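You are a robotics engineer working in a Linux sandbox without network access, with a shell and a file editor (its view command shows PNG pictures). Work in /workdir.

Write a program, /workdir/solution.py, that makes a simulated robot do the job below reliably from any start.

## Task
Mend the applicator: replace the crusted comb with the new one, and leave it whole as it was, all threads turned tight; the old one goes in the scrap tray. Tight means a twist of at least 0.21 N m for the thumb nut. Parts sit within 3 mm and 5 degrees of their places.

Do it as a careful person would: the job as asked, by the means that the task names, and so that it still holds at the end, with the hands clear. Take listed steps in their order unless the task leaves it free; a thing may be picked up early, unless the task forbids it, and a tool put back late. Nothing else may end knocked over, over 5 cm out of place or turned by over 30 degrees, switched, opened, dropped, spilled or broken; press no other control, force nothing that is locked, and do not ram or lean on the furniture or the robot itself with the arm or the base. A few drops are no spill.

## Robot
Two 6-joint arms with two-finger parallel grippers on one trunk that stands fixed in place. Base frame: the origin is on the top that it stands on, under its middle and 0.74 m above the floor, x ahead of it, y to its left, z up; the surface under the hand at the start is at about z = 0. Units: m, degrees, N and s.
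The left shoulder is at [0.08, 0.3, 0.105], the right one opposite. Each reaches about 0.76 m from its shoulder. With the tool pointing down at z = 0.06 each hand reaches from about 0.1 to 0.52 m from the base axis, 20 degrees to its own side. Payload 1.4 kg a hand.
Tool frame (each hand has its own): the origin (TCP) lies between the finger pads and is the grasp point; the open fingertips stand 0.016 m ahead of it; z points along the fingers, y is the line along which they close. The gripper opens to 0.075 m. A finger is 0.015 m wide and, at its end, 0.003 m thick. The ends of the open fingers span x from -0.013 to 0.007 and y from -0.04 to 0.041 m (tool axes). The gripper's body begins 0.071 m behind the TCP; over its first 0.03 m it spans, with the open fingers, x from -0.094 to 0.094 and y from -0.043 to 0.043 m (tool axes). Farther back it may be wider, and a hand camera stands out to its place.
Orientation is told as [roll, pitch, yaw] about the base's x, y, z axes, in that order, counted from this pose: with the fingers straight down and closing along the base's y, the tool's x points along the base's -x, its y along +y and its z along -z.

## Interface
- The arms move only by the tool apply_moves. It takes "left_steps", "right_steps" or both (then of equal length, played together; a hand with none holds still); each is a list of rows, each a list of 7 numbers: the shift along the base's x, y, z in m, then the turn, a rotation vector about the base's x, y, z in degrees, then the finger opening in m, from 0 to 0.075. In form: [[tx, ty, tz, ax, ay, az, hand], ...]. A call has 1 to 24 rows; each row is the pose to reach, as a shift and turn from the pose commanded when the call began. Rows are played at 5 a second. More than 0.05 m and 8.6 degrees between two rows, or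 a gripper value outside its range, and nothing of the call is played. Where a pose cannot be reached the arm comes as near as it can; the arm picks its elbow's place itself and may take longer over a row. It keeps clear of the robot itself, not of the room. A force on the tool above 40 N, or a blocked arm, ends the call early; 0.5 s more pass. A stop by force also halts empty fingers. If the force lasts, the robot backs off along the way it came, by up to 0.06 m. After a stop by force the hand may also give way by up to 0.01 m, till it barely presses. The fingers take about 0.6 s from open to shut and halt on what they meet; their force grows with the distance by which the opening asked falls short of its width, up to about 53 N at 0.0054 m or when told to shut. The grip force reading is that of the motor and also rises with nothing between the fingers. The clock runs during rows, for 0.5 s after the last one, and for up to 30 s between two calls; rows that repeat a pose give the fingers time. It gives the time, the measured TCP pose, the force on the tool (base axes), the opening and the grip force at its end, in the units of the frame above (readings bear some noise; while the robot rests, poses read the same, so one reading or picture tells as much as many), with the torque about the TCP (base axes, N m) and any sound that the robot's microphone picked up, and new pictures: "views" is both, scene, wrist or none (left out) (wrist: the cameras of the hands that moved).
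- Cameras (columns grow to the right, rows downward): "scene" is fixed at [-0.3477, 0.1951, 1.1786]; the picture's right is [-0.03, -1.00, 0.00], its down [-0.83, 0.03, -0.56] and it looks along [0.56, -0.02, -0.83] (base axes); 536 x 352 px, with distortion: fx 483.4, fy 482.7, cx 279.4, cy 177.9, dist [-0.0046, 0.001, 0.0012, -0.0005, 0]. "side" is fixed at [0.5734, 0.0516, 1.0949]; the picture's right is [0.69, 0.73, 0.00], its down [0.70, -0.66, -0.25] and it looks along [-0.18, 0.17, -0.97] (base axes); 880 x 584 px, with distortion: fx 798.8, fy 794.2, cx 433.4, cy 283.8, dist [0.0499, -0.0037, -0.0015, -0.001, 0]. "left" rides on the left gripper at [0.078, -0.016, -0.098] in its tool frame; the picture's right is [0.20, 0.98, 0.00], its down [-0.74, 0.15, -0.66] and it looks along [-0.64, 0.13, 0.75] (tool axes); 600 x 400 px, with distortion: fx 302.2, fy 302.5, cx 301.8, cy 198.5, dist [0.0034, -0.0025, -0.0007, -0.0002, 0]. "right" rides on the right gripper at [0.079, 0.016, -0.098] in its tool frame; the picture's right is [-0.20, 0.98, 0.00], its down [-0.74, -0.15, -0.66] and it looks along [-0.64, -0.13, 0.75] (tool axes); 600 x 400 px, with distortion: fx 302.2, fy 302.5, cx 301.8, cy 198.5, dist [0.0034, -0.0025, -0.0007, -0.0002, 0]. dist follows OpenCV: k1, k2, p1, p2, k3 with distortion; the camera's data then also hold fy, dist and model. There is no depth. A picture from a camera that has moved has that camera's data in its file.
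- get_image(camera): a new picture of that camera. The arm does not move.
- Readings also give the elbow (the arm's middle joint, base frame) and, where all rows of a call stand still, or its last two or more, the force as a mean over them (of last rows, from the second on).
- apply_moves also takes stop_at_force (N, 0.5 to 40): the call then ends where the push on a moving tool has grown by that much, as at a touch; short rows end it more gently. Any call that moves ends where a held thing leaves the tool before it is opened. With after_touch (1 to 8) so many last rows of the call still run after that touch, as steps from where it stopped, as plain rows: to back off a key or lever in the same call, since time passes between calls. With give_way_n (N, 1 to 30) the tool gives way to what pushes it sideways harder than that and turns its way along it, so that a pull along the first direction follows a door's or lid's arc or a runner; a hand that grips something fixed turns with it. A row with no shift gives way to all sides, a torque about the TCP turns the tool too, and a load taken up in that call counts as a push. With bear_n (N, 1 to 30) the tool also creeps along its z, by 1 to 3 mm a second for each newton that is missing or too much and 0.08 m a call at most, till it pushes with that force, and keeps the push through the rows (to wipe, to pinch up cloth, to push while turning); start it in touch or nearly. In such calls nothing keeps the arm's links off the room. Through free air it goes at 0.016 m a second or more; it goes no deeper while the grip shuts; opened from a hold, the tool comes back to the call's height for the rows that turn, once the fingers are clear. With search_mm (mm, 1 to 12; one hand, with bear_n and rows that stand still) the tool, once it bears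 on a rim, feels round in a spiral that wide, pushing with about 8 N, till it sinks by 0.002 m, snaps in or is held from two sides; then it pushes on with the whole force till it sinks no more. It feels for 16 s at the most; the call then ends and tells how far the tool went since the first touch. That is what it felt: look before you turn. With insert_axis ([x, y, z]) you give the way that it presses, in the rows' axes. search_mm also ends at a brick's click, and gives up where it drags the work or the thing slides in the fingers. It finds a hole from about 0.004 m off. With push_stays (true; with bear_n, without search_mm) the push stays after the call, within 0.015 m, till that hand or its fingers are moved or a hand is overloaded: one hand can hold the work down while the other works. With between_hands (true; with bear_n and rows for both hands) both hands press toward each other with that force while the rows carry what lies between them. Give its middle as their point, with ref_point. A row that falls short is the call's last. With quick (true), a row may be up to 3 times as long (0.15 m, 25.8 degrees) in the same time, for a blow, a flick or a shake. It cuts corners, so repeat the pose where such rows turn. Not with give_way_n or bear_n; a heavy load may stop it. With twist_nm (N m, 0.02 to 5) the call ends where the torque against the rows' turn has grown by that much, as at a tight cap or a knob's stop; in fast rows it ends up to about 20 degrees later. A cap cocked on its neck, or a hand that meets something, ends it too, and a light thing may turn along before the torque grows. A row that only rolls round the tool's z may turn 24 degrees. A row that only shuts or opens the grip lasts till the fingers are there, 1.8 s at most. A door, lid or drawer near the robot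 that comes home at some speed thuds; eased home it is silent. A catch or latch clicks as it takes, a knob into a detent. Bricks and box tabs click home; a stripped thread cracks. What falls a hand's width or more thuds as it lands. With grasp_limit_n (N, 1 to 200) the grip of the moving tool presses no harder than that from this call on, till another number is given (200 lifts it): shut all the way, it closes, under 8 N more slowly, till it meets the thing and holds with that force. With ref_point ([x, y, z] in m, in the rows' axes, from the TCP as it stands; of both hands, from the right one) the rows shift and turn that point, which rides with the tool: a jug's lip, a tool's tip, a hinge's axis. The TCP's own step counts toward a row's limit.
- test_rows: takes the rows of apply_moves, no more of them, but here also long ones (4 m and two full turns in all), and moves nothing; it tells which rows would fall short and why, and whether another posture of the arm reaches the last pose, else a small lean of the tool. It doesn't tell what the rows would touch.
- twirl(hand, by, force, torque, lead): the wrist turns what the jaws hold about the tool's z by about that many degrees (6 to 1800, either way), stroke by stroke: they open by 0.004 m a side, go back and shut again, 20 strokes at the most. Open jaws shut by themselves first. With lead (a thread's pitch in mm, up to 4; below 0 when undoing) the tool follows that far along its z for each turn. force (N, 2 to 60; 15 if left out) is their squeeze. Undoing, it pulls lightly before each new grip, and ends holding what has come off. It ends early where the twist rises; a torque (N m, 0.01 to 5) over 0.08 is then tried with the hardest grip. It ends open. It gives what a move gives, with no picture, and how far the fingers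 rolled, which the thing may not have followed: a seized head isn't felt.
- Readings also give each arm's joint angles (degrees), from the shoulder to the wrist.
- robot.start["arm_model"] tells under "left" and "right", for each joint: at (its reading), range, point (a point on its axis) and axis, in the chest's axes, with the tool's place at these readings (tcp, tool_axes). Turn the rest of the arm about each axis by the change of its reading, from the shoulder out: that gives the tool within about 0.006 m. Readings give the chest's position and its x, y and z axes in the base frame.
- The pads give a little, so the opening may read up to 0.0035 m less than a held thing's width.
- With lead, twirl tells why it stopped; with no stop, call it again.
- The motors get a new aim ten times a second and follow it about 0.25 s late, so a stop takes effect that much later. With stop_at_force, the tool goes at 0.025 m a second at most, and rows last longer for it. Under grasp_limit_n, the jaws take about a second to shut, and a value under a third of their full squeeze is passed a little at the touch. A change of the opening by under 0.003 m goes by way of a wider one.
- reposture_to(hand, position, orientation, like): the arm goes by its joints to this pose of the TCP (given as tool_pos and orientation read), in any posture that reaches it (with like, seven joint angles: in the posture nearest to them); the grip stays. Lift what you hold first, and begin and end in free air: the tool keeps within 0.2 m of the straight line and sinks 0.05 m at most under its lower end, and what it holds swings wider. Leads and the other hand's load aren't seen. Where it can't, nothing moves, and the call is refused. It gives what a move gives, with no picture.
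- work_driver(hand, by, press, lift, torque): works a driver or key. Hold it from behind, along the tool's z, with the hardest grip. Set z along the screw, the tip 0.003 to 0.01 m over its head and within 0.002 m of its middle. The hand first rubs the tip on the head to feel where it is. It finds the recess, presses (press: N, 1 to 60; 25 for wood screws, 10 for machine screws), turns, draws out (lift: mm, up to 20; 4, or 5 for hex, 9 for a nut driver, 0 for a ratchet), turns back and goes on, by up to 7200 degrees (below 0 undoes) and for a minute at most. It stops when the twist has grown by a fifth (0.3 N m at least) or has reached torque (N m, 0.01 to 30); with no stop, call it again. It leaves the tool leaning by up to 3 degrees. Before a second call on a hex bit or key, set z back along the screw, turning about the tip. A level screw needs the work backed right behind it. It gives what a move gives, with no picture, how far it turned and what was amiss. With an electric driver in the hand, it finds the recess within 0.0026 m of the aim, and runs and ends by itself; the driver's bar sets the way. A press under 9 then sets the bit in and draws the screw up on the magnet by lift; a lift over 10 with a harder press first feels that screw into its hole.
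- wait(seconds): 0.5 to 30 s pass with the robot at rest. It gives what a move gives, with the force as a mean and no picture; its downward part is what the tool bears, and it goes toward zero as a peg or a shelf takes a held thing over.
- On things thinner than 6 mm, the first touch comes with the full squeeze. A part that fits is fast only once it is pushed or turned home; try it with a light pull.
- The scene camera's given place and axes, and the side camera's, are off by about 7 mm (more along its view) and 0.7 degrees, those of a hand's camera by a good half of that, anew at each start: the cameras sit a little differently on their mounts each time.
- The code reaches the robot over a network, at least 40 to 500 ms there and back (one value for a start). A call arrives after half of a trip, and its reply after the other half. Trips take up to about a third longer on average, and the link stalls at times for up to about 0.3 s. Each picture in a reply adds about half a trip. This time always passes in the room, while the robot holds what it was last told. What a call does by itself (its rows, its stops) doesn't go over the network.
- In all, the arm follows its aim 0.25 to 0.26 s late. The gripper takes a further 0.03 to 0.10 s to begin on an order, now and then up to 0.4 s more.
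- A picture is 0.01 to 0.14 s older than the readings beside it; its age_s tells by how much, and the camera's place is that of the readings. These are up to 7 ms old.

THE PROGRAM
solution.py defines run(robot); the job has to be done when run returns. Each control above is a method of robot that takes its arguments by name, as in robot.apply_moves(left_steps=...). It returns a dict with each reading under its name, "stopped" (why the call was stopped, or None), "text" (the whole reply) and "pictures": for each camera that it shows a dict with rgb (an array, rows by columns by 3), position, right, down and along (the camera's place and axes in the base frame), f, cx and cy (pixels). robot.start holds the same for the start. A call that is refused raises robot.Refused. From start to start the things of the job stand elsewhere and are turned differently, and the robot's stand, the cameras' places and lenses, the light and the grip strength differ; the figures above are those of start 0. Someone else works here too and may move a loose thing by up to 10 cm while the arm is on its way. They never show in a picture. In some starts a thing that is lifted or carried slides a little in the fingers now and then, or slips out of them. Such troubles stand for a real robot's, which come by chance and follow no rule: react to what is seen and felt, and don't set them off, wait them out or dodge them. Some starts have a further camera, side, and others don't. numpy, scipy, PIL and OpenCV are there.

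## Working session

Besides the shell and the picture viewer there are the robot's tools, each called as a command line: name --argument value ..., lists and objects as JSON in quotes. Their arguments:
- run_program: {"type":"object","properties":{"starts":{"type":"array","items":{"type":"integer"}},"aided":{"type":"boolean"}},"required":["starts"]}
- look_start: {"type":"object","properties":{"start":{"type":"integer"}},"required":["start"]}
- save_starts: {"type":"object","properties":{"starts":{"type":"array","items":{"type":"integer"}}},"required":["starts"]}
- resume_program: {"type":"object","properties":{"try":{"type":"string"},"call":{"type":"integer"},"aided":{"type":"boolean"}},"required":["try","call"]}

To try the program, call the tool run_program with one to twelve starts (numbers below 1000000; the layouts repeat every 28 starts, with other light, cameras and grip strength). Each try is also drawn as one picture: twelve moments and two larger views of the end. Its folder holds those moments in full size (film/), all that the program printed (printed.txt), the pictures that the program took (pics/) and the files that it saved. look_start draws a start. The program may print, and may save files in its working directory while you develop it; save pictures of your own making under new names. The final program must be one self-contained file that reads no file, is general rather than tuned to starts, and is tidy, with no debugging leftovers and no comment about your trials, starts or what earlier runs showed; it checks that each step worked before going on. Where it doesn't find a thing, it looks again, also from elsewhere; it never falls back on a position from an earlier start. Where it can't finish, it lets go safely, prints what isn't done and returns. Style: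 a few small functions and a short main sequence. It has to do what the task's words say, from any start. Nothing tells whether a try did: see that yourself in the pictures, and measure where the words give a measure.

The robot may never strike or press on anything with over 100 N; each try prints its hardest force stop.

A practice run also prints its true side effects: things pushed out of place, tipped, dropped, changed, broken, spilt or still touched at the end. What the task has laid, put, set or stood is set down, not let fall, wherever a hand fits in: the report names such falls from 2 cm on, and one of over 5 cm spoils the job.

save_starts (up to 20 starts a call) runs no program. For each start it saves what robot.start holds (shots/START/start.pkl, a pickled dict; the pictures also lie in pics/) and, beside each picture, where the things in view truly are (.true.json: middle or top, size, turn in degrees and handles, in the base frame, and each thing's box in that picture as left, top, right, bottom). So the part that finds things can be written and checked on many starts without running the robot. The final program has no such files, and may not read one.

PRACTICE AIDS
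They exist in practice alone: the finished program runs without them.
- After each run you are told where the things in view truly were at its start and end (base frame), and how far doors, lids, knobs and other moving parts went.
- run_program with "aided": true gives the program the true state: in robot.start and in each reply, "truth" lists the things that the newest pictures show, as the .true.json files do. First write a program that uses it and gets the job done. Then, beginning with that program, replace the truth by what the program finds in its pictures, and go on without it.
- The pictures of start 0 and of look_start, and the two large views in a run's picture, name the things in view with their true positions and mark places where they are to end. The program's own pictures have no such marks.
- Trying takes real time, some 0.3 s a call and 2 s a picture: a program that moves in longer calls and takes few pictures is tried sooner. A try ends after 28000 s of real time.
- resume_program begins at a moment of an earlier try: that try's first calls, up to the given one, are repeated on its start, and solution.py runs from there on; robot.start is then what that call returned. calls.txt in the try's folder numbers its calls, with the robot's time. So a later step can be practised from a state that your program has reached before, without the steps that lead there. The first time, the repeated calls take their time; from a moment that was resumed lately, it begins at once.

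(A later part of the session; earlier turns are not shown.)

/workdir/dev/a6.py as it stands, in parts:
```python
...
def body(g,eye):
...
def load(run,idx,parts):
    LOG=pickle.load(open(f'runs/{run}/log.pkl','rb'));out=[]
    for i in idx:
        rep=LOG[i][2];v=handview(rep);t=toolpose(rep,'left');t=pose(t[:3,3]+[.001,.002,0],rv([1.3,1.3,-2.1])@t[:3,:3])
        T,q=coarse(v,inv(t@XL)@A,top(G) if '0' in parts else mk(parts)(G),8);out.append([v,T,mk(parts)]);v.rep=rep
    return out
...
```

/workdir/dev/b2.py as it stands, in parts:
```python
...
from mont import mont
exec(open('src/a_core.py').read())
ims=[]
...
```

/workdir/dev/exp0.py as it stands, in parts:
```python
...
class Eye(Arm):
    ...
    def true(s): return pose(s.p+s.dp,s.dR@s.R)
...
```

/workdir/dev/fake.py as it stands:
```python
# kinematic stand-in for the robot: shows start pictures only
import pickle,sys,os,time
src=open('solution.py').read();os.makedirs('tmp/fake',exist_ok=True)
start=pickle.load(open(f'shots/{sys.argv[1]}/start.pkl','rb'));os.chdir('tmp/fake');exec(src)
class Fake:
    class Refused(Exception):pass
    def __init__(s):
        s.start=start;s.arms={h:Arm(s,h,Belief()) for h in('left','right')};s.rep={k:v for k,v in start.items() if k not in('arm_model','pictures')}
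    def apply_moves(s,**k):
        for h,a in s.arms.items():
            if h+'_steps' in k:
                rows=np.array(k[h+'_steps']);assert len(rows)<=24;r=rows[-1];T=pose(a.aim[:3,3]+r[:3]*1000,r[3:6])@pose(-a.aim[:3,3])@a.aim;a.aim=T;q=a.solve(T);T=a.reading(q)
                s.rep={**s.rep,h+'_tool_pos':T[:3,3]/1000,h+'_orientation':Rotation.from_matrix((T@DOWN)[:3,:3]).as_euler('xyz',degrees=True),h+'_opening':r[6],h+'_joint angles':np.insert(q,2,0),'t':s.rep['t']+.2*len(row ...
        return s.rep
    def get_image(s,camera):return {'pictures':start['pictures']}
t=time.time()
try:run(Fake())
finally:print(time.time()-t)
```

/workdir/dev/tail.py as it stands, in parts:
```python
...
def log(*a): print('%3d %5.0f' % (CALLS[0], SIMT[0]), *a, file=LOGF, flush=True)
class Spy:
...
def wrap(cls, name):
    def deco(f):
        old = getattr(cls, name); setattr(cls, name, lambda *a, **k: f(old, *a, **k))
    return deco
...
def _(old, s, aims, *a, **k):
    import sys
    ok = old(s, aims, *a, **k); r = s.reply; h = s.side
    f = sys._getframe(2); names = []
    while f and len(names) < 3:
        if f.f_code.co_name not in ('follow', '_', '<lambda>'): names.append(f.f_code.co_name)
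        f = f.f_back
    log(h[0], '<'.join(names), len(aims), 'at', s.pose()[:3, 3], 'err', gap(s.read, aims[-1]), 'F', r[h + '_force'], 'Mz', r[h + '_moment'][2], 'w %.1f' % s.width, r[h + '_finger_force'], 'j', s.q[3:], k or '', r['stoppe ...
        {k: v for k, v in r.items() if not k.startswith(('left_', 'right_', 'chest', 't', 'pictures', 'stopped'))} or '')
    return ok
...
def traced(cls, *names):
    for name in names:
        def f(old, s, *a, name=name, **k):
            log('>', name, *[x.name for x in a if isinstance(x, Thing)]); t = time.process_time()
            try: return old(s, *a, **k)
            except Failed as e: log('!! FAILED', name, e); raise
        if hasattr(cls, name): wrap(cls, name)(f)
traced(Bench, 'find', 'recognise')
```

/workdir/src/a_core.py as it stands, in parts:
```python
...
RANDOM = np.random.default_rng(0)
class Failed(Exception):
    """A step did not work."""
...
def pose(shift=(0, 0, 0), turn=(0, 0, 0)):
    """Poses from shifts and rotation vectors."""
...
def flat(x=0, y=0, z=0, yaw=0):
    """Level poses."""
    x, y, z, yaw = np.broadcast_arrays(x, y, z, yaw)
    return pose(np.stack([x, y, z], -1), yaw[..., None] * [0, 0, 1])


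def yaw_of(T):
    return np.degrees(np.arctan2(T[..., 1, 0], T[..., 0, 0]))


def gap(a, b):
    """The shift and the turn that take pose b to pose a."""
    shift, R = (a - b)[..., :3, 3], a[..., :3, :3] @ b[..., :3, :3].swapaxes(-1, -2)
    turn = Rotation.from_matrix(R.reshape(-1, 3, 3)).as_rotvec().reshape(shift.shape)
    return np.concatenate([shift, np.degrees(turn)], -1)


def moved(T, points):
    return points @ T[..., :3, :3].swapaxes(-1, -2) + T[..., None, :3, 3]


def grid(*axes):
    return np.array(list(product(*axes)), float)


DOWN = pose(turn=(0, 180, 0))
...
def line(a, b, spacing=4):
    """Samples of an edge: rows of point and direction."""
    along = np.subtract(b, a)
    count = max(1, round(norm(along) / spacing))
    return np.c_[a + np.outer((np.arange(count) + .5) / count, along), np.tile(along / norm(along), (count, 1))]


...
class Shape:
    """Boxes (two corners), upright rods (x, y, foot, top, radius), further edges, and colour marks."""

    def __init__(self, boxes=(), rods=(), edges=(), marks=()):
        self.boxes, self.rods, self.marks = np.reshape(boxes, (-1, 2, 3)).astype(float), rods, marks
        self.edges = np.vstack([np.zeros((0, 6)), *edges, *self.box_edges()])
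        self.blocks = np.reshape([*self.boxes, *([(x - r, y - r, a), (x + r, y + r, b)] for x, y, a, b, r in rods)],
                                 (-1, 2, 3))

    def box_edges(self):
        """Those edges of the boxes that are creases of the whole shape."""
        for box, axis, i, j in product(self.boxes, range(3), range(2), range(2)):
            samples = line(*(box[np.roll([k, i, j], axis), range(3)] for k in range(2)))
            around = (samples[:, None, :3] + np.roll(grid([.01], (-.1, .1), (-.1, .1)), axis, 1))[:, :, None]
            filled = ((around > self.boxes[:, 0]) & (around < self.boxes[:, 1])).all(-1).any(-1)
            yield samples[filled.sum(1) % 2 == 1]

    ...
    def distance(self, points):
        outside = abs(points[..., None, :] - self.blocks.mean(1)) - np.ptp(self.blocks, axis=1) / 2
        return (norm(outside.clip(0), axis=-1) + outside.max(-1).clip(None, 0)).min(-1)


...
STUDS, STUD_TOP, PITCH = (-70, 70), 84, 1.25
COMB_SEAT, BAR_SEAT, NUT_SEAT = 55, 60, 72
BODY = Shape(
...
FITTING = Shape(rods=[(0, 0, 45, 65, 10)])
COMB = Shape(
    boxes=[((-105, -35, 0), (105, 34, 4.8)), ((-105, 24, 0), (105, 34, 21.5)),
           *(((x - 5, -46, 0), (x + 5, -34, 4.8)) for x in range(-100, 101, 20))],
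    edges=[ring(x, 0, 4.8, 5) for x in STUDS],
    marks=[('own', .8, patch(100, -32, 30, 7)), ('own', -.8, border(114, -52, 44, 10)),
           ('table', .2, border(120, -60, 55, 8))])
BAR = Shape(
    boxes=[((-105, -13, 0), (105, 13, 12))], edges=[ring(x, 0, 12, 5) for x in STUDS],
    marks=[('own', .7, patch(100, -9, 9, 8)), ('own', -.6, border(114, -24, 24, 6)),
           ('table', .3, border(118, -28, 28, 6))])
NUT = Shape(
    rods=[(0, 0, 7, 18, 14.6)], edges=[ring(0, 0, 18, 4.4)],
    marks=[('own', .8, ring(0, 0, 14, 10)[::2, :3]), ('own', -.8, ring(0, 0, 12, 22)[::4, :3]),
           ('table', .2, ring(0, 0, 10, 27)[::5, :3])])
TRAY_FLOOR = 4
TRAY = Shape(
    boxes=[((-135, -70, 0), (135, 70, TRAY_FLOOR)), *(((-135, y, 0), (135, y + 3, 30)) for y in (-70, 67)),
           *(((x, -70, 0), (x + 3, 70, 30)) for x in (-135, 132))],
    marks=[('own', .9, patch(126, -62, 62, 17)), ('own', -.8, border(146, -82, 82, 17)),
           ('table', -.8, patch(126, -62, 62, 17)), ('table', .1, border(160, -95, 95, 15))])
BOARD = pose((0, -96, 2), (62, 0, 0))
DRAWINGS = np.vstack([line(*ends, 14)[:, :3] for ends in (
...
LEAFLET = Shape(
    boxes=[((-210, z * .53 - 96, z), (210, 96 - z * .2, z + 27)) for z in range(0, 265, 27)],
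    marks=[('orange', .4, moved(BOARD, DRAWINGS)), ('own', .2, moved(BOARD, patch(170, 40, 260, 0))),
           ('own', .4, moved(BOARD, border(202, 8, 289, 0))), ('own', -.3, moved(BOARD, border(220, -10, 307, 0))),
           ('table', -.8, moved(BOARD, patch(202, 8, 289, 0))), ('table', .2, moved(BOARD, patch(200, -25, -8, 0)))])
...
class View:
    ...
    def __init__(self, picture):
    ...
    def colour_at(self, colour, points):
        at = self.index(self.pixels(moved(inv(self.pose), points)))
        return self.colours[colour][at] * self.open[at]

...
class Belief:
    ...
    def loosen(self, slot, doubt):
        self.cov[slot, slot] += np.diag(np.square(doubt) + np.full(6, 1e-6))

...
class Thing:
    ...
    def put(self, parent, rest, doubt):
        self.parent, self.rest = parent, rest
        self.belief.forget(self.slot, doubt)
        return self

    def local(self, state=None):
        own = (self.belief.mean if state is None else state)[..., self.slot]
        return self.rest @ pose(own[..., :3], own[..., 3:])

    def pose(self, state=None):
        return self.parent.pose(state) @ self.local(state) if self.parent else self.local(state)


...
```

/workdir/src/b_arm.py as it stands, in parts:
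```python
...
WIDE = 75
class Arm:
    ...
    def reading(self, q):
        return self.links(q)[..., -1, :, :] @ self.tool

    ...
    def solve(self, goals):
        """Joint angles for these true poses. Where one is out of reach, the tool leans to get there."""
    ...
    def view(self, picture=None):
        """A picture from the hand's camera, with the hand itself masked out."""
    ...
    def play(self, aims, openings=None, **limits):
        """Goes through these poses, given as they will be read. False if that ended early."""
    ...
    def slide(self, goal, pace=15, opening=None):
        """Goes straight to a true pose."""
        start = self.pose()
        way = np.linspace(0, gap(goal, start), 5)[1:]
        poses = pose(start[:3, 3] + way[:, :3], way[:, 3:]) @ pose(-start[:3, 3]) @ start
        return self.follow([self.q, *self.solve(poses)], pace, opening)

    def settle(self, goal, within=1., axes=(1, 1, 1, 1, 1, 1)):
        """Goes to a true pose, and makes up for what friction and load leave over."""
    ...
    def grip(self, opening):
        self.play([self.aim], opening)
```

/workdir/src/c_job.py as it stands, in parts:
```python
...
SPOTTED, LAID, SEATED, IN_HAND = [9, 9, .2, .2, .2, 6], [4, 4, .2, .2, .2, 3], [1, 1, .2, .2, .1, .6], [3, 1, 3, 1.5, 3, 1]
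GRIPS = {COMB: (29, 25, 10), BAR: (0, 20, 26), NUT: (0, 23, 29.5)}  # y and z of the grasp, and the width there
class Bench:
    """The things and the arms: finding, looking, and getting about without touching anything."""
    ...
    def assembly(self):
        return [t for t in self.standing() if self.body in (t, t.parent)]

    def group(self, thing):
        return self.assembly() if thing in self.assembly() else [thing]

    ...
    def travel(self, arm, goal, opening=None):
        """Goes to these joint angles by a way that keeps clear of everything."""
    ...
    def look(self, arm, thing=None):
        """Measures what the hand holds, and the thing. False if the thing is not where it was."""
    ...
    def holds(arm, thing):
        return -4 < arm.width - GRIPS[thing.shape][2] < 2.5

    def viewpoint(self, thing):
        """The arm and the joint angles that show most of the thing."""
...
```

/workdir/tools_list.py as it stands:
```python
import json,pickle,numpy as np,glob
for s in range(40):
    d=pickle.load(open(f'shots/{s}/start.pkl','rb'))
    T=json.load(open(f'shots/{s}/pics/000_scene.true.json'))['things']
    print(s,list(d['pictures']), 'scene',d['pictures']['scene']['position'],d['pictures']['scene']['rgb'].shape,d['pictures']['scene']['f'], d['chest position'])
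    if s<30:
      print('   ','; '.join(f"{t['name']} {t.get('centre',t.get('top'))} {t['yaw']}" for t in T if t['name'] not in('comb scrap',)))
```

View /workdir/tmp/m1.png

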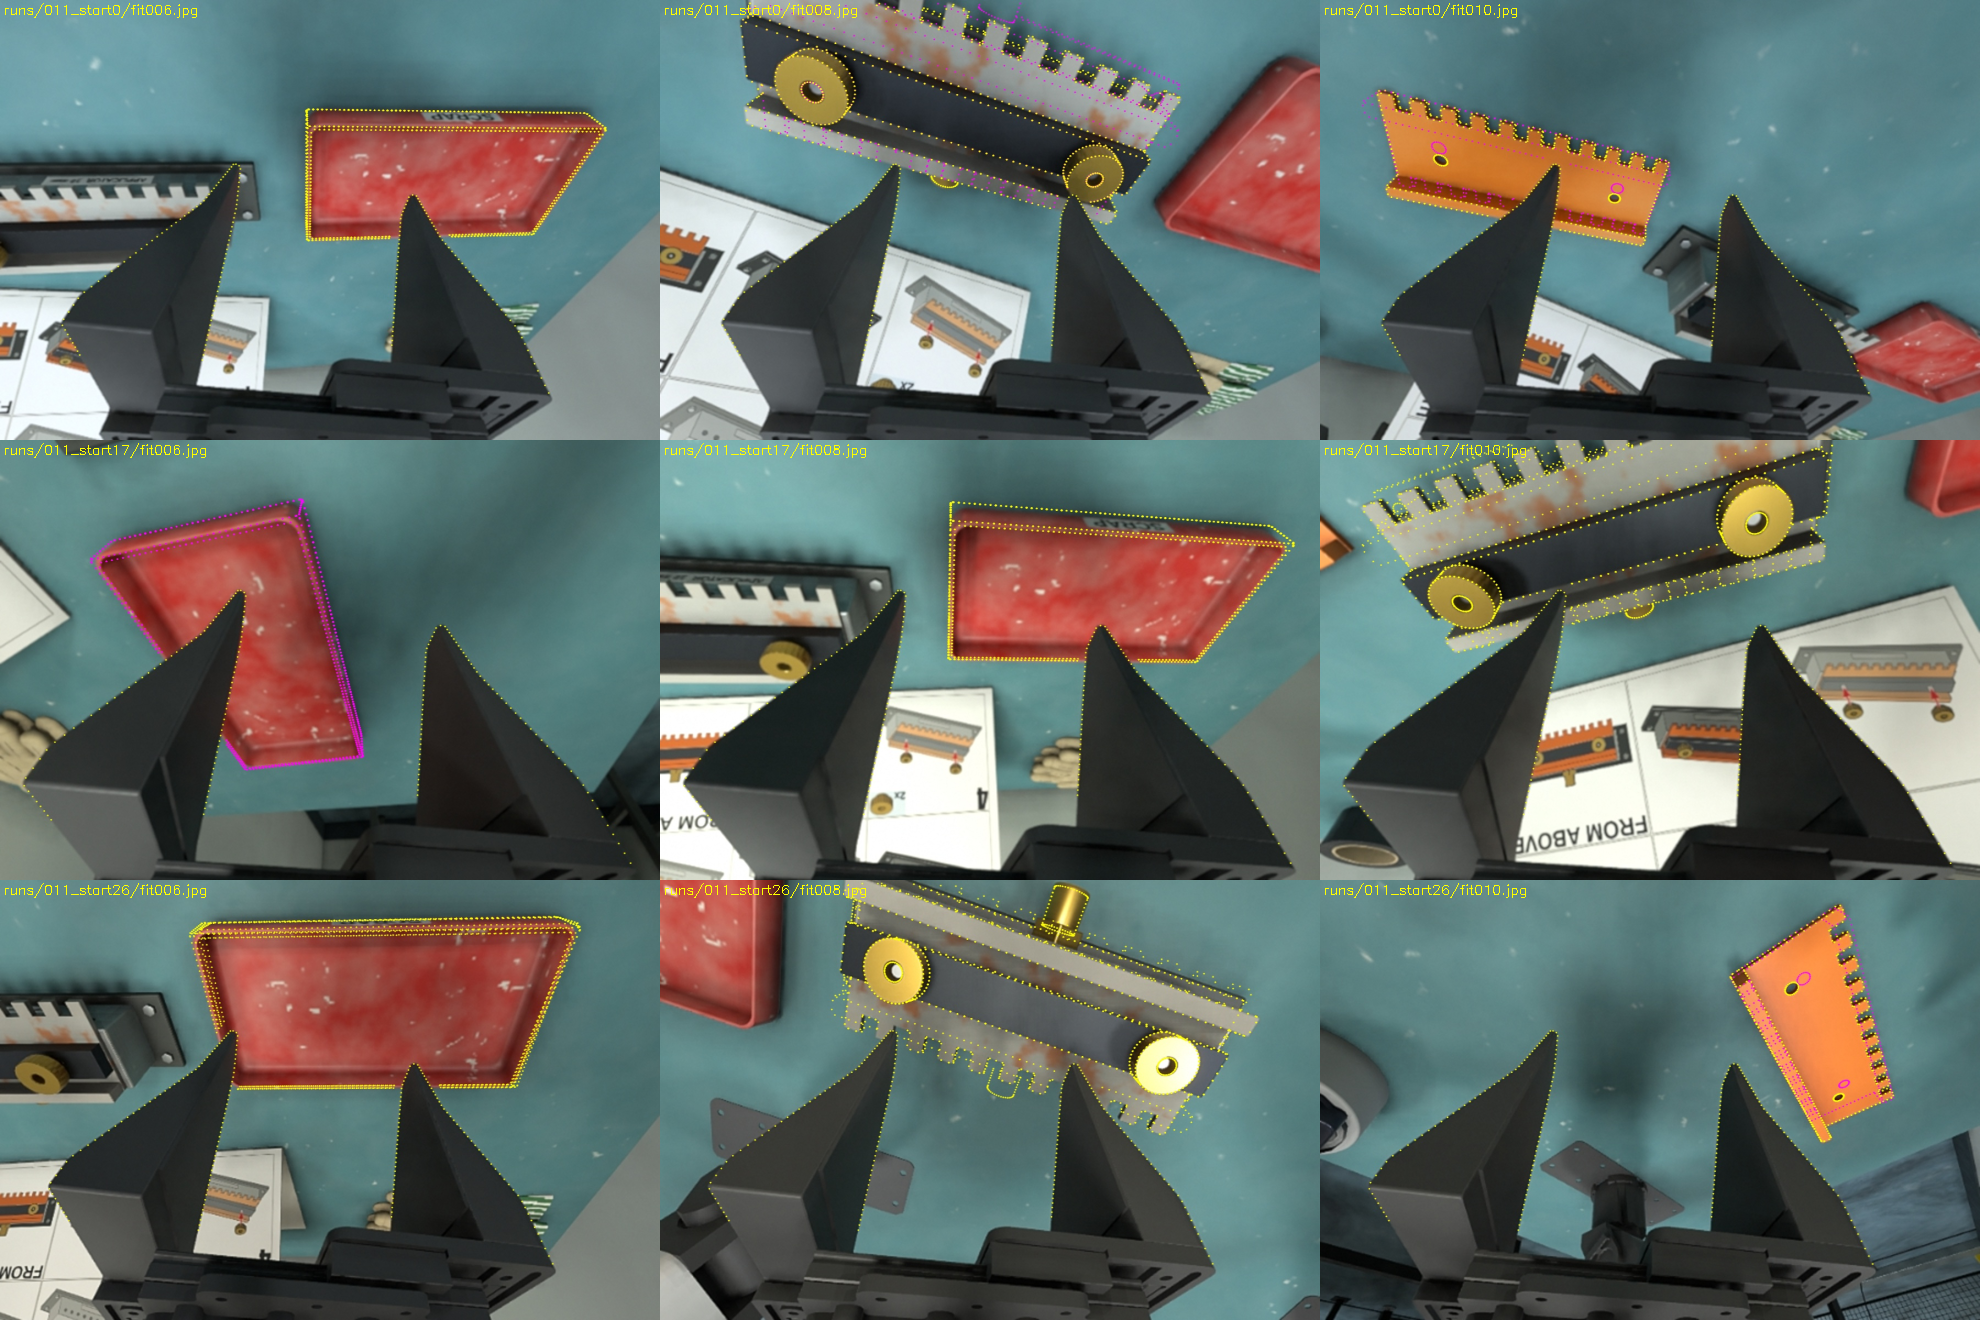

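```bash
cd /workdir; python3 - <<'E'
s=open('src/a_core.py').read()
s=s.replace("def __init__(self, boxes=(), rods=(), edges=(), marks=()):","def __init__(self, boxes=(), rods=(), edges=(), marks=(), creased=True):")
s=s.replace("*edges, *self.box_edges()])","*edges, *(self.box_edges() if creased else ())])")
s=s.replace("""for x in (-135, 132))],
""","""for x in (-135, 132))],
    edges=[line(*(np.array(ends) * (sign, sign, 1))) for sign in (-1, 1) for z in (1, 29.5)
           for ends in ([(-120, 70, z), (120, 70, z)], [(135, -55, z), (135, 55, z)])], creased=False,
""")
open('src/a_core.py','w').write(s)
s=open('dev/tail.py').read()
s=s.replace("('left_', 'right_', 'chest'","('left_', 'right_', 'left joints', 'right joints', 'chest'")
s=s.replace("traced(Bench, 'find', 'recognise')","""traced(Bench, 'find', 'recognise')
traced(Job, 'reach_for', 'lift', 'unscrew', 'set_down', 'lower_on_studs', 'screw_on', 'recover', 'plan', 'tighten')
@wrap(Bench, 'look')
def _(old, s, arm, thing=None):
    try: return old(s, arm, thing)
    finally:
        t = arm.held or thing
        if LASTTRUTH[0] and hasattr(s, 'A'):
            mine = inv(s.body.pose()) @ t.pose(); out = []
            for u in LASTTRUTH[0]:
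                if u['name'][-3:] == t.name[-3:] and (u['name'] == t.name or t.shape is NUT):
                    T = inv(s.A) @ flat(*(1000 * np.array(u['centre'])), u['yaw']) @ flat(0, 6 * (t.shape is COMB), -500 * u['size'][2]); out.append((norm((T - mine)[:3, 3]), T, u['tilt']))
            if out:
                _, T, tilt = min(out, key=lambda o: o[0]); log('   TRUTH', t.name, T[:3, 3], yaw_of(T).round(), tilt, 'mine', mine[:3, 3], yaw_of(mine).round(1))
def checkpoint(job, k):
    views, job.views = job.views, job.views[:5]
    pickle.dump(job.__dict__, open('ck%02d_call%03d.pkl' % (k, CALLS[0]), 'wb')); job.views = views
""")
open('dev/tail.py','w').write(s)
E
cat > src/d_steps.py <<'E'


# ---------------------------------------------------------------- the steps

class Job(Bench):
    """Taking parts, putting them down, and turning the nuts."""

    def grasps(self, thing, plain):
        """Tool poses in the part's axes, and a cost for each. A plain grasp is upright and keeps a hole in view."""
        y, z, _ = GRIPS[thing.shape]
        if thing.shape is NUT:
            return flat(0, y, z, np.arange(0, 360, 30)) @ DOWN, np.zeros(12)
        along, lean, yaw = (grid([20], [0], (0, 180)) if plain else grid(range(-40, 41, 20), range(-24, 25, 8), (0, 180))).T
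        grasps = flat(0, y, z, yaw) @ flat(-along) @ pose(turn=np.outer(lean, (0, 1, 0))) @ DOWN
        return grasps, abs(along - 10) / 3 + abs(lean)

    def gape(self, thing):
        return GRIPS[thing.shape][2] + (9 if thing.parent is self.body and thing.shape is not COMB else 18)

    def free_places(self, thing):
        """Poses on bare table, near the applicator and clear of everything else, with a cost for each."""
        x, y = self.body.pose()[:2, 3]
        places = flat(*RANDOM.uniform([100, y - 330, 0, 0], [x + 100, y + 330, 0, 360], (2500, 4)).T)
        points = moved(places, np.vstack([marks for _, _, marks in thing.shape.marks])[::2] * [1, 1, 0])
        bare = np.max([view.colour_at('table', points) for view in self.views], 0).mean(1)
        room = self.distance(points, thing).min(1)
        reach = norm(places[:, :2, 3] - self.arms[0].pivots[0, :2], axis=1)
        costs = norm(places[:, :2, 3] - (x, y), axis=1) / 15 + abs(reach - 290) / 8 + (45 - room).clip(0) + 100 * (1 - bare)
        best = [i for i in np.argsort(costs) if room[i] > 8][:80]
        return places[best], costs[best]

    def tray_places(self, thing):
        x, y, yaw = grid((-12, 0, 12), (-12, 0, 12), (0, 180)).T
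        return self.tray.pose() @ flat(x, y, TRAY_FLOOR, yaw) @ flat(y=6), abs(x) + abs(y)

    def plan(self, thing, places, costs, plain=False, beneath=()):
        """The easiest arm, grasp and place for moving the thing; None if there is none."""
        grasps, fuss = self.grasps(thing, plain)
        best, choice = np.inf, None
        for arm in self.arms[:1] if beneath else self.arms:
            taking = fuss + self.effort(arm, thing.pose() @ grasps, self.gape(thing), *self.group(thing))
            usable = taking < best
            if usable.any() and len(places):
                total = taking[usable] + costs[:, None] + self.effort(arm, places[:, None] @ grasps[usable],
                                                                      self.gape(thing), thing, *beneath)
                i, j = np.unravel_index(total.argmin(), total.shape)
                if total[i, j] < best:
                    best, choice = total[i, j], (arm, grasps[usable][j], places[i])
        return choice

    def reach_for(self, arm, thing, grasp):
        """Brings the open fingers around the thing, and looks at each stage whether it is still there."""
        self.travel(arm, arm.solve(flat(z=50) @ thing.pose() @ grasp), self.gape(thing))
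        for height in (20, 0, 0):
            if not thing.parent:
                thing.belief.loosen(thing.slot, LAID)
            if not self.look(arm, thing):
                raise Failed(f'the {thing.name} is not where it was')
            arm.settle(flat(z=height) @ thing.pose() @ grasp, 1.5)

    def clasp(self, arm, thing):
        arm.grip(0)
        if not self.holds(arm, thing):
            raise Failed(f'the fingers missed the {thing.name}')
        arm.held = thing.put(arm, inv(arm.pose()) @ thing.pose(), IN_HAND)

    def lift(self, arm):
        arm.slide(flat(z=45) @ arm.pose(), 8)
        self.look(arm)

    def release(self, arm, parent, rest, doubt):
        thing, arm.held = arm.held.put(parent, rest, doubt), None
        arm.grip(self.gape(thing))

    def set_down(self, arm, place):
        thing = arm.held
        self.travel(arm, arm.solve(flat(z=45) @ place @ inv(thing.local())))
        self.look(arm)
        arm.slide(flat(z=-3) @ place @ inv(thing.local()), 7)
        if not self.holds(arm, thing) or thing.pose()[2, 3] > place[2, 3] + 9:
            raise Failed(f'the {thing.name} did not come down')
        self.release(arm, None, flat(*thing.pose()[:2, 3], place[2, 3], yaw_of(place)), LAID)
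        arm.slide(flat(z=50) @ arm.pose())
        if not self.look(arm, thing):
            raise Failed(f'the {thing.name} does not lie where it was put')

    def lower_on_studs(self, arm, seat):
        """Lines the held part's holes up with the studs and lowers it to this pose on the body."""
        thing = arm.held

        def tool(z, x=0, y=0):
            return self.body.pose() @ flat(x, y, z - seat[2, 3]) @ seat @ inv(thing.local())

        def where():
            return gap(inv(self.body.pose()) @ thing.pose(), seat)
        self.travel(arm, arm.solve(tool(STUD_TOP + 14, y=-18 - thing.shape.blocks[:, 1, 1].max()) @ flat(-12)))
        self.look(arm, self.body)
        arm.slide(tool(STUD_TOP + 12))
        for attempt in range(4):
            arm.settle(tool(STUD_TOP + 4))
            self.look(arm, self.body)
            arm.settle(tool(STUD_TOP + 3), .8)
            log('ABOVE', where())
            arm.slide(tool(STUD_TOP - 9), 2)
            log('DOWN', where())
            self.look(arm, self.body)
            log('SEEN', where())
            if where()[2] + seat[2, 3] > STUD_TOP - 3:
                spiral = np.r_[np.linspace(1.5, 4.5, 22), 2, 0] * np.exp(1j * np.arange(24) * .8)
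                arm.play(arm.reading(arm.solve(tool(STUD_TOP - 7, spiral.real, spiral.imag))))
                log('WIGGLED', where())
                self.look(arm, self.body)
            if where()[2] + seat[2, 3] < STUD_TOP - 3:
                arm.slide(tool(seat[2, 3] - 4), 4)
                log('SEATED', where())
                self.look(arm, self.body)
                if where()[2] < 2.5:
                    return
            arm.slide(tool(STUD_TOP + 8), 6)
        raise Failed(f'the {thing.name} does not go on the studs')

    def sweep(self, arm, x):
        """The hand's yaws for the longest stroke that it can make about this stud, anticlockwise."""
        for rows in (10, 8, 6, 4):
            yaws = np.arange(0, 360, 5)[:, None] + 23 * np.arange(rows + 1)
            effort = self.effort(arm, self.body.pose() @ flat(x, 0, 100, yaws) @ DOWN, 40, *self.assembly()).sum(1)
            if effort.min() < np.inf:
                return yaws[effort.argmin()]
        raise Failed('there is no room to turn the nut')

    def rolls(self, arm, nut, yaws, lift=0):
        """Aims that follow the nut along its thread while the hand rolls through these yaws."""
        x, y, z = nut.local()[:3, 3]
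        heights = z + GRIPS[NUT][1] + lift + PITCH * (yaws - yaws[0]) / 360
        aims, middle = arm.reading(arm.solve(self.body.pose() @ flat(x, y, heights, yaws) @ DOWN)), len(yaws) // 2
        aims[:, :3, :3] = (aims[middle] @ flat(yaw=yaws[middle] - yaws))[:, :3, :3]
        return aims

    def wind_back(self, arm, nut, aims, squeeze):
        """Lets go of the nut, rolls back to the first of these aims and takes hold again."""
        now = norm(gap(aims, arm.aim)[:, 3:], axis=1).argmin()
        arm.play([arm.aim, *aims[now::-1], aims[0], aims[0]], [self.gape(nut)] * (now + 3) + [GRIPS[NUT][2] - squeeze])
        if not self.holds(arm, nut):
            raise Failed(f'the fingers missed the {nut.name}')

    def unscrew(self, arm, nut):
        """Turns the nut until a light pull takes it along."""
        yaws = self.sweep(arm, nut.rest[0, 3])
        self.reach_for(arm, nut, flat(0, 0, GRIPS[NUT][1], yaws[0]) @ DOWN)
        for _ in range(int(12 * 360 / np.ptp(yaws))):
            aims = self.rolls(arm, nut, yaws)
            self.wind_back(arm, nut, aims, 5)
            arm.play(aims)
            nut.rest[2, 3] = min(nut.rest[2, 3] + PITCH * np.ptp(yaws) / 360, THREAD_END)
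            if nut.rest[2, 3] == THREAD_END:
                height = arm.read[2, 3]
                arm.play(flat(z=[4, 8, 12]) @ aims[-1])
                if arm.read[2, 3] > height + 6:
                    nut.put(None, arm.pose() @ DOWN @ flat(z=-GRIPS[NUT][1]), 0)
                    return self.clasp(arm, nut)
                arm.play([aims[-1]])
        raise Failed(f'the {nut.name} does not come off')

    def screw_on(self, arm, nut, x):
        yaws = self.sweep(arm, x)[::-1]
        self.lower_on_studs(arm, flat(x, 0, THREAD_END, yaws[0] - yaw_of(inv(nut.local()) @ DOWN)))
        arm.held = None
        nut.put(self.body, flat(x, 0, THREAD_END), .2)
        for stroke in range(14):
            aims = self.rolls(arm, nut, yaws, -2)
            if stroke:
                self.wind_back(arm, nut, aims, 3)
            if not arm.play(aims, twist_nm=.2):
                break
            nut.rest[2, 3] = max(nut.rest[2, 3] - PITCH * np.ptp(yaws) / 360, NUT_SEAT)
            nut.belief.loosen(nut.slot, [0, 0, 1, 0, 0, 0])
            self.look(arm, nut)
        self.look(arm, nut)
        arm.grip(self.gape(nut))
        arm.slide(flat(z=40) @ arm.pose())

    def take_off(self, thing, places):
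        arm = self.arms[0]
        if thing.shape is NUT:
            self.unscrew(arm, thing)
            places, costs = places(thing)
            place = places[(costs + self.effort(arm, places @ inv(thing.local()), self.gape(thing))).argmin()]
        else:
            arm, grasp, place = self.plan(thing, *places(thing))
            self.reach_for(arm, thing, grasp)
            self.clasp(arm, thing)
        self.lift(arm)
        self.set_down(arm, place)

    def put_on(self, thing, seat):
        for attempt in range(3):
            seats = self.body.pose() @ seat @ flat(yaw=np.arange(0, 360 if thing.shape is NUT else 1, 90))
            arm, grasp, _ = self.plan(thing, seats, np.zeros(len(seats)), True, self.assembly())
            try:
                self.reach_for(arm, thing, grasp)
                self.clasp(arm, thing)
                self.lift(arm)
                break
            except Failed:
                arm.held = None
                arm.slide(flat(z=50) @ arm.pose())
                thing.rest = None
                self.find(thing)
        if thing.shape is NUT:
            return self.screw_on(arm, thing, seat[0, 3])
        self.lower_on_studs(arm, seat)
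        self.release(arm, self.body, seat, SEATED)
        arm.slide(flat(z=45) @ arm.pose())
        self.look(arm, thing)
        self.travel(*self.viewpoint(self.body), WIDE)
        self.look(arm, thing)
E
sed -i 's/^COMB_SEAT, BAR_SEAT, NUT_SEAT = 55, 60, 72/COMB_SEAT, BAR_SEAT, NUT_SEAT, THREAD_END = 55, 60, 72, 79.5/' src/a_core.py
cat > dev/x2.py <<'E'
import sys, types
_m = types.ModuleType('sol'); sys.modules['sol'] = _m
for _c in (Arm, Belief, Thing, View, Shape): _c.__module__ = 'sol'; setattr(_m, _c.__name__, _c)
def named(n): return globals()[n]
named.__module__ = 'sol'; _m.named = named
_names = {id(globals()[n]): n for n in 'BODY FITTING COMB BAR NUT TRAY LEAFLET'.split()}
Shape.__reduce_ex__ = lambda s, p: (named, (_names[id(s)],)) if id(s) in _names else object.__reduce_ex__(s, p)
def begin(robot):
    spy = Spy(robot)
    if RESUME:
        job = Job.__new__(Job); job.__dict__ = pickle.load(open(RESUME, 'rb')); job.robot = spy
        for a in job.arms: a.robot = spy
        CALLS[0] = int(RESUME[-7:-4]); return job, int(RESUME[-14:-12])
    job = Job(spy)
    for u in robot.start.get('truth', ()):
        if u['name'] == 'clamp bar': job.A = flat(*(1000 * np.array(u['centre'][:2])), 0, u['yaw'])
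    return job, 0
def run(robot):
    job, first = begin(robot)
    steps = [job.survey, lambda: job.take_off(job.nuts[0], job.free_places), lambda: job.take_off(job.nuts[1], job.free_places),
             lambda: job.take_off(job.bar, job.free_places), lambda: job.take_off(job.old, job.tray_places),
             lambda: job.put_on(job.new, flat(z=COMB_SEAT)), lambda: job.put_on(job.bar, flat(z=BAR_SEAT)),
             lambda: job.put_on(job.nuts[1], flat(70, 0, NUT_SEAT)), lambda: job.put_on(job.nuts[0], flat(-70, 0, NUT_SEAT))]
    for k in range(first, len(steps)):
        checkpoint(job, k); log('=== STEP', k); steps[k]()
E
cat > build.sh <<'E'
#!/bin/bash
# usage: build.sh [checkpoint]
cd /workdir; (cat src/a_core.py src/b_arm.py src/c_job.py src/d_steps.py dev/tail.py; echo "RESUME = '$1'"; cat dev/x2.py) > solution.py
E
chmod +x build.sh; ./build.sh
python3 - <<'E'
s=open('dev/fake.py').read()
s=s.replace("t=time.time()\n","""import json
th={}
for c in start['pictures']: th.update({t['name']:t for t in json.load(open(f'../../shots/{sys.argv[1]}/pics/000_{c}.true.json'))['things']})
def tp(n):return flat(*(1000*np.array(th[n]['centre'][:2])),0,th[n]['yaw'])
def find(s,t,views=()):
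    t.put(None,tp({'applicator':'clamp bar'}.get(t.name,t.name))@flat(y=6*(t.shape is COMB)),SPOTTED);s.travel(*s.viewpoint(t),WIDE)
Bench.find=find;Bench.look=lambda *a,**k:True;Bench.holds=staticmethod(lambda a,t:True)
t=time.time()
""")
open('dev/fake.py','w').write(s)
E
python3 dev/fake.py 0 2>&1 | tail -8; grep -c . tmp/fake/log.txt; grep -E 'STEP|set_down' tmp/fake/log.txt | cut -c1-200
```

```text
6.188898324966431
260
  0     0 === STEP 0
  7    16 === STEP 1
 34    89 > set_down
 35    94 l travel<set_down<f 21 at [319.2 266.1  68. ] err [ 0. -0.  0.  0.  0.  0.] F [0.9, 0.6, -0.3] Mz 0.04 w 0.0 0.0 j [ 62.8  90.  -34.1]   
 36    96 l slide<set_down<f 7 at [319.2 266.1  20. ] err [ 0. -0.  0.  0.  0.  0.] F [0.9, 0.6, -0.3] Mz 0.04 w 0.0 0.0 j [ 51.8  90.  -34.1]   
 37    97 l grip<release<set_down 1 at [319.2 266.1  20. ] err [ 0. -0.  0.  0.  0.  0.] F [0.9, 0.6, -0.3] Mz 0.04 w 47.5 0.0 j [ 51.8  90.  -34.1]   
 38    98 l slide<set_down<f 4 at [319.2 266.1  70. ] err [ 0. -0.  0.  0.  0.  0.] F [0.9, 0.6, -0.3] Mz 0.04 w 47.5 0.0 j [ 63.2  90.  -34.1]   
 38    98 === STEP 2
 65   171 > set_down
 66   174 l travel<set_down<f 11 at [337.7 393.5  68. ] err [ 0.  0.  0. -0.  0. -0.] F [0.9, 0.6, -0.3] Mz 0.04 w 0.0 0.0 j [62.8 90.  77.8]   
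 67   176 l slide<set_down<f 7 at [337.7 393.5  20. ] err [ 0.  0.  0. -0.  0. -0.] F [0.9, 0.6, -0.3] Mz 0.04 w 0.0 0.0 j [51.9 90.  77.8]   
 68   177 l grip<release<set_down 1 at [337.7 393.5  20. ] err [ 0.  0.  0. -0.  0. -0.] F [0.9, 0.6, -0.3] Mz 0.04 w 47.5 0.0 j [51.9 90.  77.8]   
 69   179 l slide<set_down<f 4 at [337.7 393.5  70. ] err [ 0.  0.  0. -0.  0. -0.] F [0.9, 0.6, -0.3] Mz 0.04 w 47.5 0.0 j [63.3 90.  77.8]   
 69   179 === STEP 3
 75   187 > set_down
 76   190 l travel<set_down<f 12 at [283.2 480.5  65. ] err [ 0.  0.  0. -0.  0.  0.] F [0.9, 0.6, -0.3] Mz 0.04 w 0.0 0.0 j [63.2 90.  27.4]   
 77   193 l slide<set_down<f 7 at [283.2 480.5  17. ] err [ 0.  0.  0. -0.  0. -0.] F [0.9, 0.6, -0.3] Mz 0.04 w 0.0 0.0 j [52.6 90.  27.4]   
 78   193 l grip<release<set_down 1 at [283.2 480.5  17. ] err [ 0.  0.  0. -0.  0. -0.] F [0.9, 0.6, -0.3] Mz 0.04 w 44.0 0.0 j [52.6 90.  27.4]   
 79   195 l slide<set_down<f 4 at [283.2 480.5  67. ] err [ 0.  0.  0. -0.  0.  0.] F [0.9, 0.6, -0.3] Mz 0.04 w 44.0 0.0 j [63.7 90.  27.4]   
 79   195 === STEP 4
 85   205 > set_down
 86   209 l travel<set_down<f 17 at [606.9 338.5  73.9] err [-0.   0.  -0.   0.  -0.3 -0. ] F [0.9, 0.6, -0.3] Mz 0.04 w 0.0 0.0 j [ 72.5 106.2  40.3]   
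 87   211 l slide<set_down<f 7 at [607.  338.5  26. ] err [-0.   0.  -0.   0.  -0.1 -0. ] F [0.9, 0.6, -0.3] Mz 0.04 w 0.0 0.0 j [ 67.5 106.1  40.4]   
 88   212 l grip<release<set_down 1 at [607.  338.5  26. ] err [-0.   0.  -0.   0.  -0.1 -0. ] F [0.9, 0.6, -0.3] Mz 0.04 w 28.0 0.0 j [ 67.5 106.1  40.4]   
 89   214 l slide<set_down<f 4 at [606.8 338.5  75.9] err [-0.   0.  -0.   0.  -0.3 -0. ] F [0.9, 0.6, -0.3] Mz 0.04 w 28.0 0.0 j [ 72.5 106.2  40.3]   
 89   214 === STEP 5
104   241 === STEP 6
119   266 === STEP 7
160   374 === STEP 8
```

run_program --starts '[0,9,22,18]' --aided true

```text
start 0: the program crashed; ended at 0 s after 0 calls; force stops 0; side effects: none; picture: runs/012_start0/film.png
truly, at the start (base frame, m): new comb middle [0.201, -0.023, 0.011], turned -119.0 degrees; clamp bar middle [0.403, 0.163, 0.066], turned -135.0 degrees; thumb nut middle [0.453, 0.212, 0.081], turned -135.0 degrees; thumb nut middle [0.354, 0.113, 0.081], turned -135.0 degrees; crusted comb middle [0.399, 0.167, 0.066], turned -135.0 degrees; comb scrap top [0.619, 0.4, 0.004], turned -135.0 degrees; duct tape middle [0.297, -0.438, 0.024], turned -135.0 degrees; applicator leaflet middle [0.527, -0.087, 0.133], turned -144.0 degrees; scrap tray middle [0.619, 0.4, 0.015], turned -135.0 degrees
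truly, at the end (base frame, m): new comb middle [0.201, -0.023, 0.011], turned -119.0 degrees; clamp bar middle [0.403, 0.163, 0.066], turned -135.0 degrees; thumb nut middle [0.453, 0.212, 0.081], turned -135.0 degrees; thumb nut middle [0.354, 0.113, 0.081], turned -135.0 degrees; crusted comb middle [0.399, 0.167, 0.066], turned -135.0 degrees; comb scrap top [0.619, 0.4, 0.004], turned -135.0 degrees; duct tape middle [0.297, -0.438, 0.024], turned -135.0 degrees; applicator leaflet middle [0.527, -0.087, 0.133], turned -144.0 degrees; scrap tray middle [0.619, 0.4, 0.015], turned -135.0 degrees
Traceback (most recent call last):
  File "solution.py", line 1001, in run
    checkpoint(job, k); log('=== STEP', k); steps[k]()
    ~~~~~~~~~~^^^^^^^^
  File "solution.py", line 974, in checkpoint
    pickle.dump(job.__dict__, open('ck%02d_call%03d.pkl' % (k, CALLS[0]), 'wb')); job.views = views
    ~~~~~~~~~~~^^^^^^^^^^^^^^^^^^^^^^^^^^^^^^^^^^^^^^^^^^^^^^^^^^^^^^^^^^^^^^^^^
_pickle.PicklingError: Can't pickle <class '<run_path>.Spy'>: import of module '<run_path>' failed

start 9: the program crashed; ended at 0 s after 0 calls; force stops 0; side effects: none; picture: runs/012_start9/film.png
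truly, at the start (base frame, m): new comb middle [0.208, -0.03, 0.011], turned 23.0 degrees; clamp bar middle [0.27, 0.25, 0.066], turned -90.0 degrees; thumb nut middle [0.27, 0.32, 0.081], turned -90.0 degrees; thumb nut middle [0.27, 0.18, 0.081], turned -90.0 degrees; crusted comb middle [0.264, 0.25, 0.066], turned -90.0 degrees; comb scrap top [0.255, 0.57, 0.004], turned -90.0 degrees; applicator leaflet middle [0.544, 0.246, 0.133], turned -99.0 degrees; duct tape middle [0.62, -0.25, 0.024], turned -90.0 degrees; scrap tray middle [0.255, 0.57, 0.015], turned -90.0 degrees
truly, at the end (base frame, m): new comb middle [0.208, -0.03, 0.011], turned 23.0 degrees; clamp bar middle [0.27, 0.25, 0.066], turned -90.0 degrees; thumb nut middle [0.27, 0.32, 0.081], turned -90.0 degrees; thumb nut middle [0.27, 0.18, 0.081], turned -90.0 degrees; crusted comb middle [0.264, 0.25, 0.066], turned -90.0 degrees; comb scrap top [0.255, 0.57, 0.004], turned -90.0 degrees; applicator leaflet middle [0.544, 0.246, 0.133], turned -99.0 degrees; duct tape middle [0.62, -0.25, 0.024], turned -90.0 degrees; scrap tray middle [0.255, 0.57, 0.015], turned -90.0 degrees
Traceback (most recent call last):
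  File "solution.py", line 1001, in run
    checkpoint(job, k); log('=== STEP', k); steps[k]()
    ~~~~~~~~~~^^^^^^^^
  File "solution.py", line 974, in checkpoint
    pickle.dump(job.__dict__, open('ck%02d_call%03d.pkl' % (k, CALLS[0]), 'wb')); job.views = views
    ~~~~~~~~~~~^^^^^^^^^^^^^^^^^^^^^^^^^^^^^^^^^^^^^^^^^^^^^^^^^^^^^^^^^^^^^^^^^
_pickle.PicklingError: Can't pickle <class '<run_path>.Spy'>: import of module '<run_path>' failed

start 22: the program crashed; ended at 0 s after 0 calls; force stops 0; side effects: none; picture: runs/012_start22/film.png
truly, at the start (base frame, m): new comb middle [0.216, -0.035, 0.011], turned 18.0 degrees; clamp bar middle [0.32, 0.2, 0.066], turned -90.0 degrees; thumb nut middle [0.32, 0.27, 0.081], turned -90.0 degrees; thumb nut middle [0.32, 0.13, 0.081], turned -90.0 degrees; crusted comb middle [0.314, 0.2, 0.066], turned -90.0 degrees; comb scrap top [0.305, 0.52, 0.004], turned -90.0 degrees; applicator leaflet middle [0.604, 0.134, 0.133], turned -82.0 degrees; scrap tray middle [0.305, 0.52, 0.015], turned -90.0 degrees; duct tape middle [0.67, -0.3, 0.024], turned -90.0 degrees
truly, at the end (base frame, m): new comb middle [0.216, -0.035, 0.011], turned 18.0 degrees; clamp bar middle [0.32, 0.2, 0.066], turned -90.0 degrees; thumb nut middle [0.32, 0.27, 0.081], turned -90.0 degrees; thumb nut middle [0.32, 0.13, 0.081], turned -90.0 degrees; crusted comb middle [0.314, 0.2, 0.066], turned -90.0 degrees; comb scrap top [0.305, 0.52, 0.004], turned -90.0 degrees; applicator leaflet middle [0.604, 0.134, 0.133], turned -82.0 degrees; scrap tray middle [0.305, 0.52, 0.015], turned -90.0 degrees; duct tape middle [0.67, -0.3, 0.024], turned -90.0 degrees
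Traceback (most recent call last):
  File "solution.py", line 1001, in run
    checkpoint(job, k); log('=== STEP', k); steps[k]()
    ~~~~~~~~~~^^^^^^^^
  File "solution.py", line 974, in checkpoint
    pickle.dump(job.__dict__, open('ck%02d_call%03d.pkl' % (k, CALLS[0]), 'wb')); job.views = views
    ~~~~~~~~~~~^^^^^^^^^^^^^^^^^^^^^^^^^^^^^^^^^^^^^^^^^^^^^^^^^^^^^^^^^^^^^^^^^
_pickle.PicklingError: Can't pickle <class '<run_path>.Spy'>: import of module '<run_path>' failed

start 18: the program crashed; ended at 0 s after 0 calls; force stops 0; side effects: none; picture: runs/012_start18/film.png
truly, at the start (base frame, m): new comb middle [0.211, 0.227, 0.011], turned 50.0 degrees; clamp bar middle [0.368, 0.127, 0.066], turned -135.0 degrees; thumb nut middle [0.417, 0.177, 0.081], turned -135.0 degrees; thumb nut middle [0.318, 0.078, 0.081], turned -135.0 degrees; crusted comb middle [0.363, 0.132, 0.066], turned -135.0 degrees; comb scrap top [0.583, 0.364, 0.004], turned -135.0 degrees; duct tape middle [0.262, -0.474, 0.024], turned -135.0 degrees; scrap tray middle [0.583, 0.364, 0.015], turned -135.0 degrees; applicator leaflet middle [0.493, -0.13, 0.133], turned -126.0 degrees
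truly, at the end (base frame, m): new comb middle [0.211, 0.227, 0.011], turned 50.0 degrees; clamp bar middle [0.368, 0.127, 0.066], turned -135.0 degrees; thumb nut middle [0.417, 0.177, 0.081], turned -135.0 degrees; thumb nut middle [0.318, 0.078, 0.081], turned -135.0 degrees; crusted comb middle [0.363, 0.132, 0.066], turned -135.0 degrees; comb scrap top [0.583, 0.364, 0.004], turned -135.0 degrees; duct tape middle [0.262, -0.474, 0.024], turned -135.0 degrees; scrap tray middle [0.583, 0.364, 0.015], turned -135.0 degrees; applicator leaflet middle [0.493, -0.13, 0.133], turned -126.0 degrees
Traceback (most recent call last):
  File "solution.py", line 1001, in run
    checkpoint(job, k); log('=== STEP', k); steps[k]()
    ~~~~~~~~~~^^^^^^^^
  File "solution.py", line 974, in checkpoint
    pickle.dump(job.__dict__, open('ck%02d_call%03d.pkl' % (k, CALLS[0]), 'wb')); job.views = views
    ~~~~~~~~~~~^^^^^^^^^^^^^^^^^^^^^^^^^^^^^^^^^^^^^^^^^^^^^^^^^^^^^^^^^^^^^^^^^
_pickle.PicklingError: Can't pickle <class '<run_path>.Spy'>: import of module '<run_path>' failed
```

```bash
cd /workdir; sed -i 's/for _c in (Arm, Belief, Thing, View, Shape)/for _c in (Arm, Belief, Thing, View, Shape, Spy)/' dev/x2.py; ./build.sh; cd tmp/fake; python3 - <<'E'
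import runpy,pickle
g=runpy.run_path('/workdir/solution.py')
class R:
    start=pickle.load(open('/workdir/shots/0/start.pkl','rb'));Refused=KeyError
try:g['run'](R())
except AttributeError as e:print(e)
print(pickle.load(open('ck00_call000.pkl','rb')).keys())
E
```

```text
'R' object has no attribute 'apply_moves'
dict_keys(['robot', 'arms', 'body', 'fitting', 'old', 'new', 'bar', 'nuts', 'tray', 'leaflet', 'stand', 'things', 'frames', 'fixed', 'views'])
```

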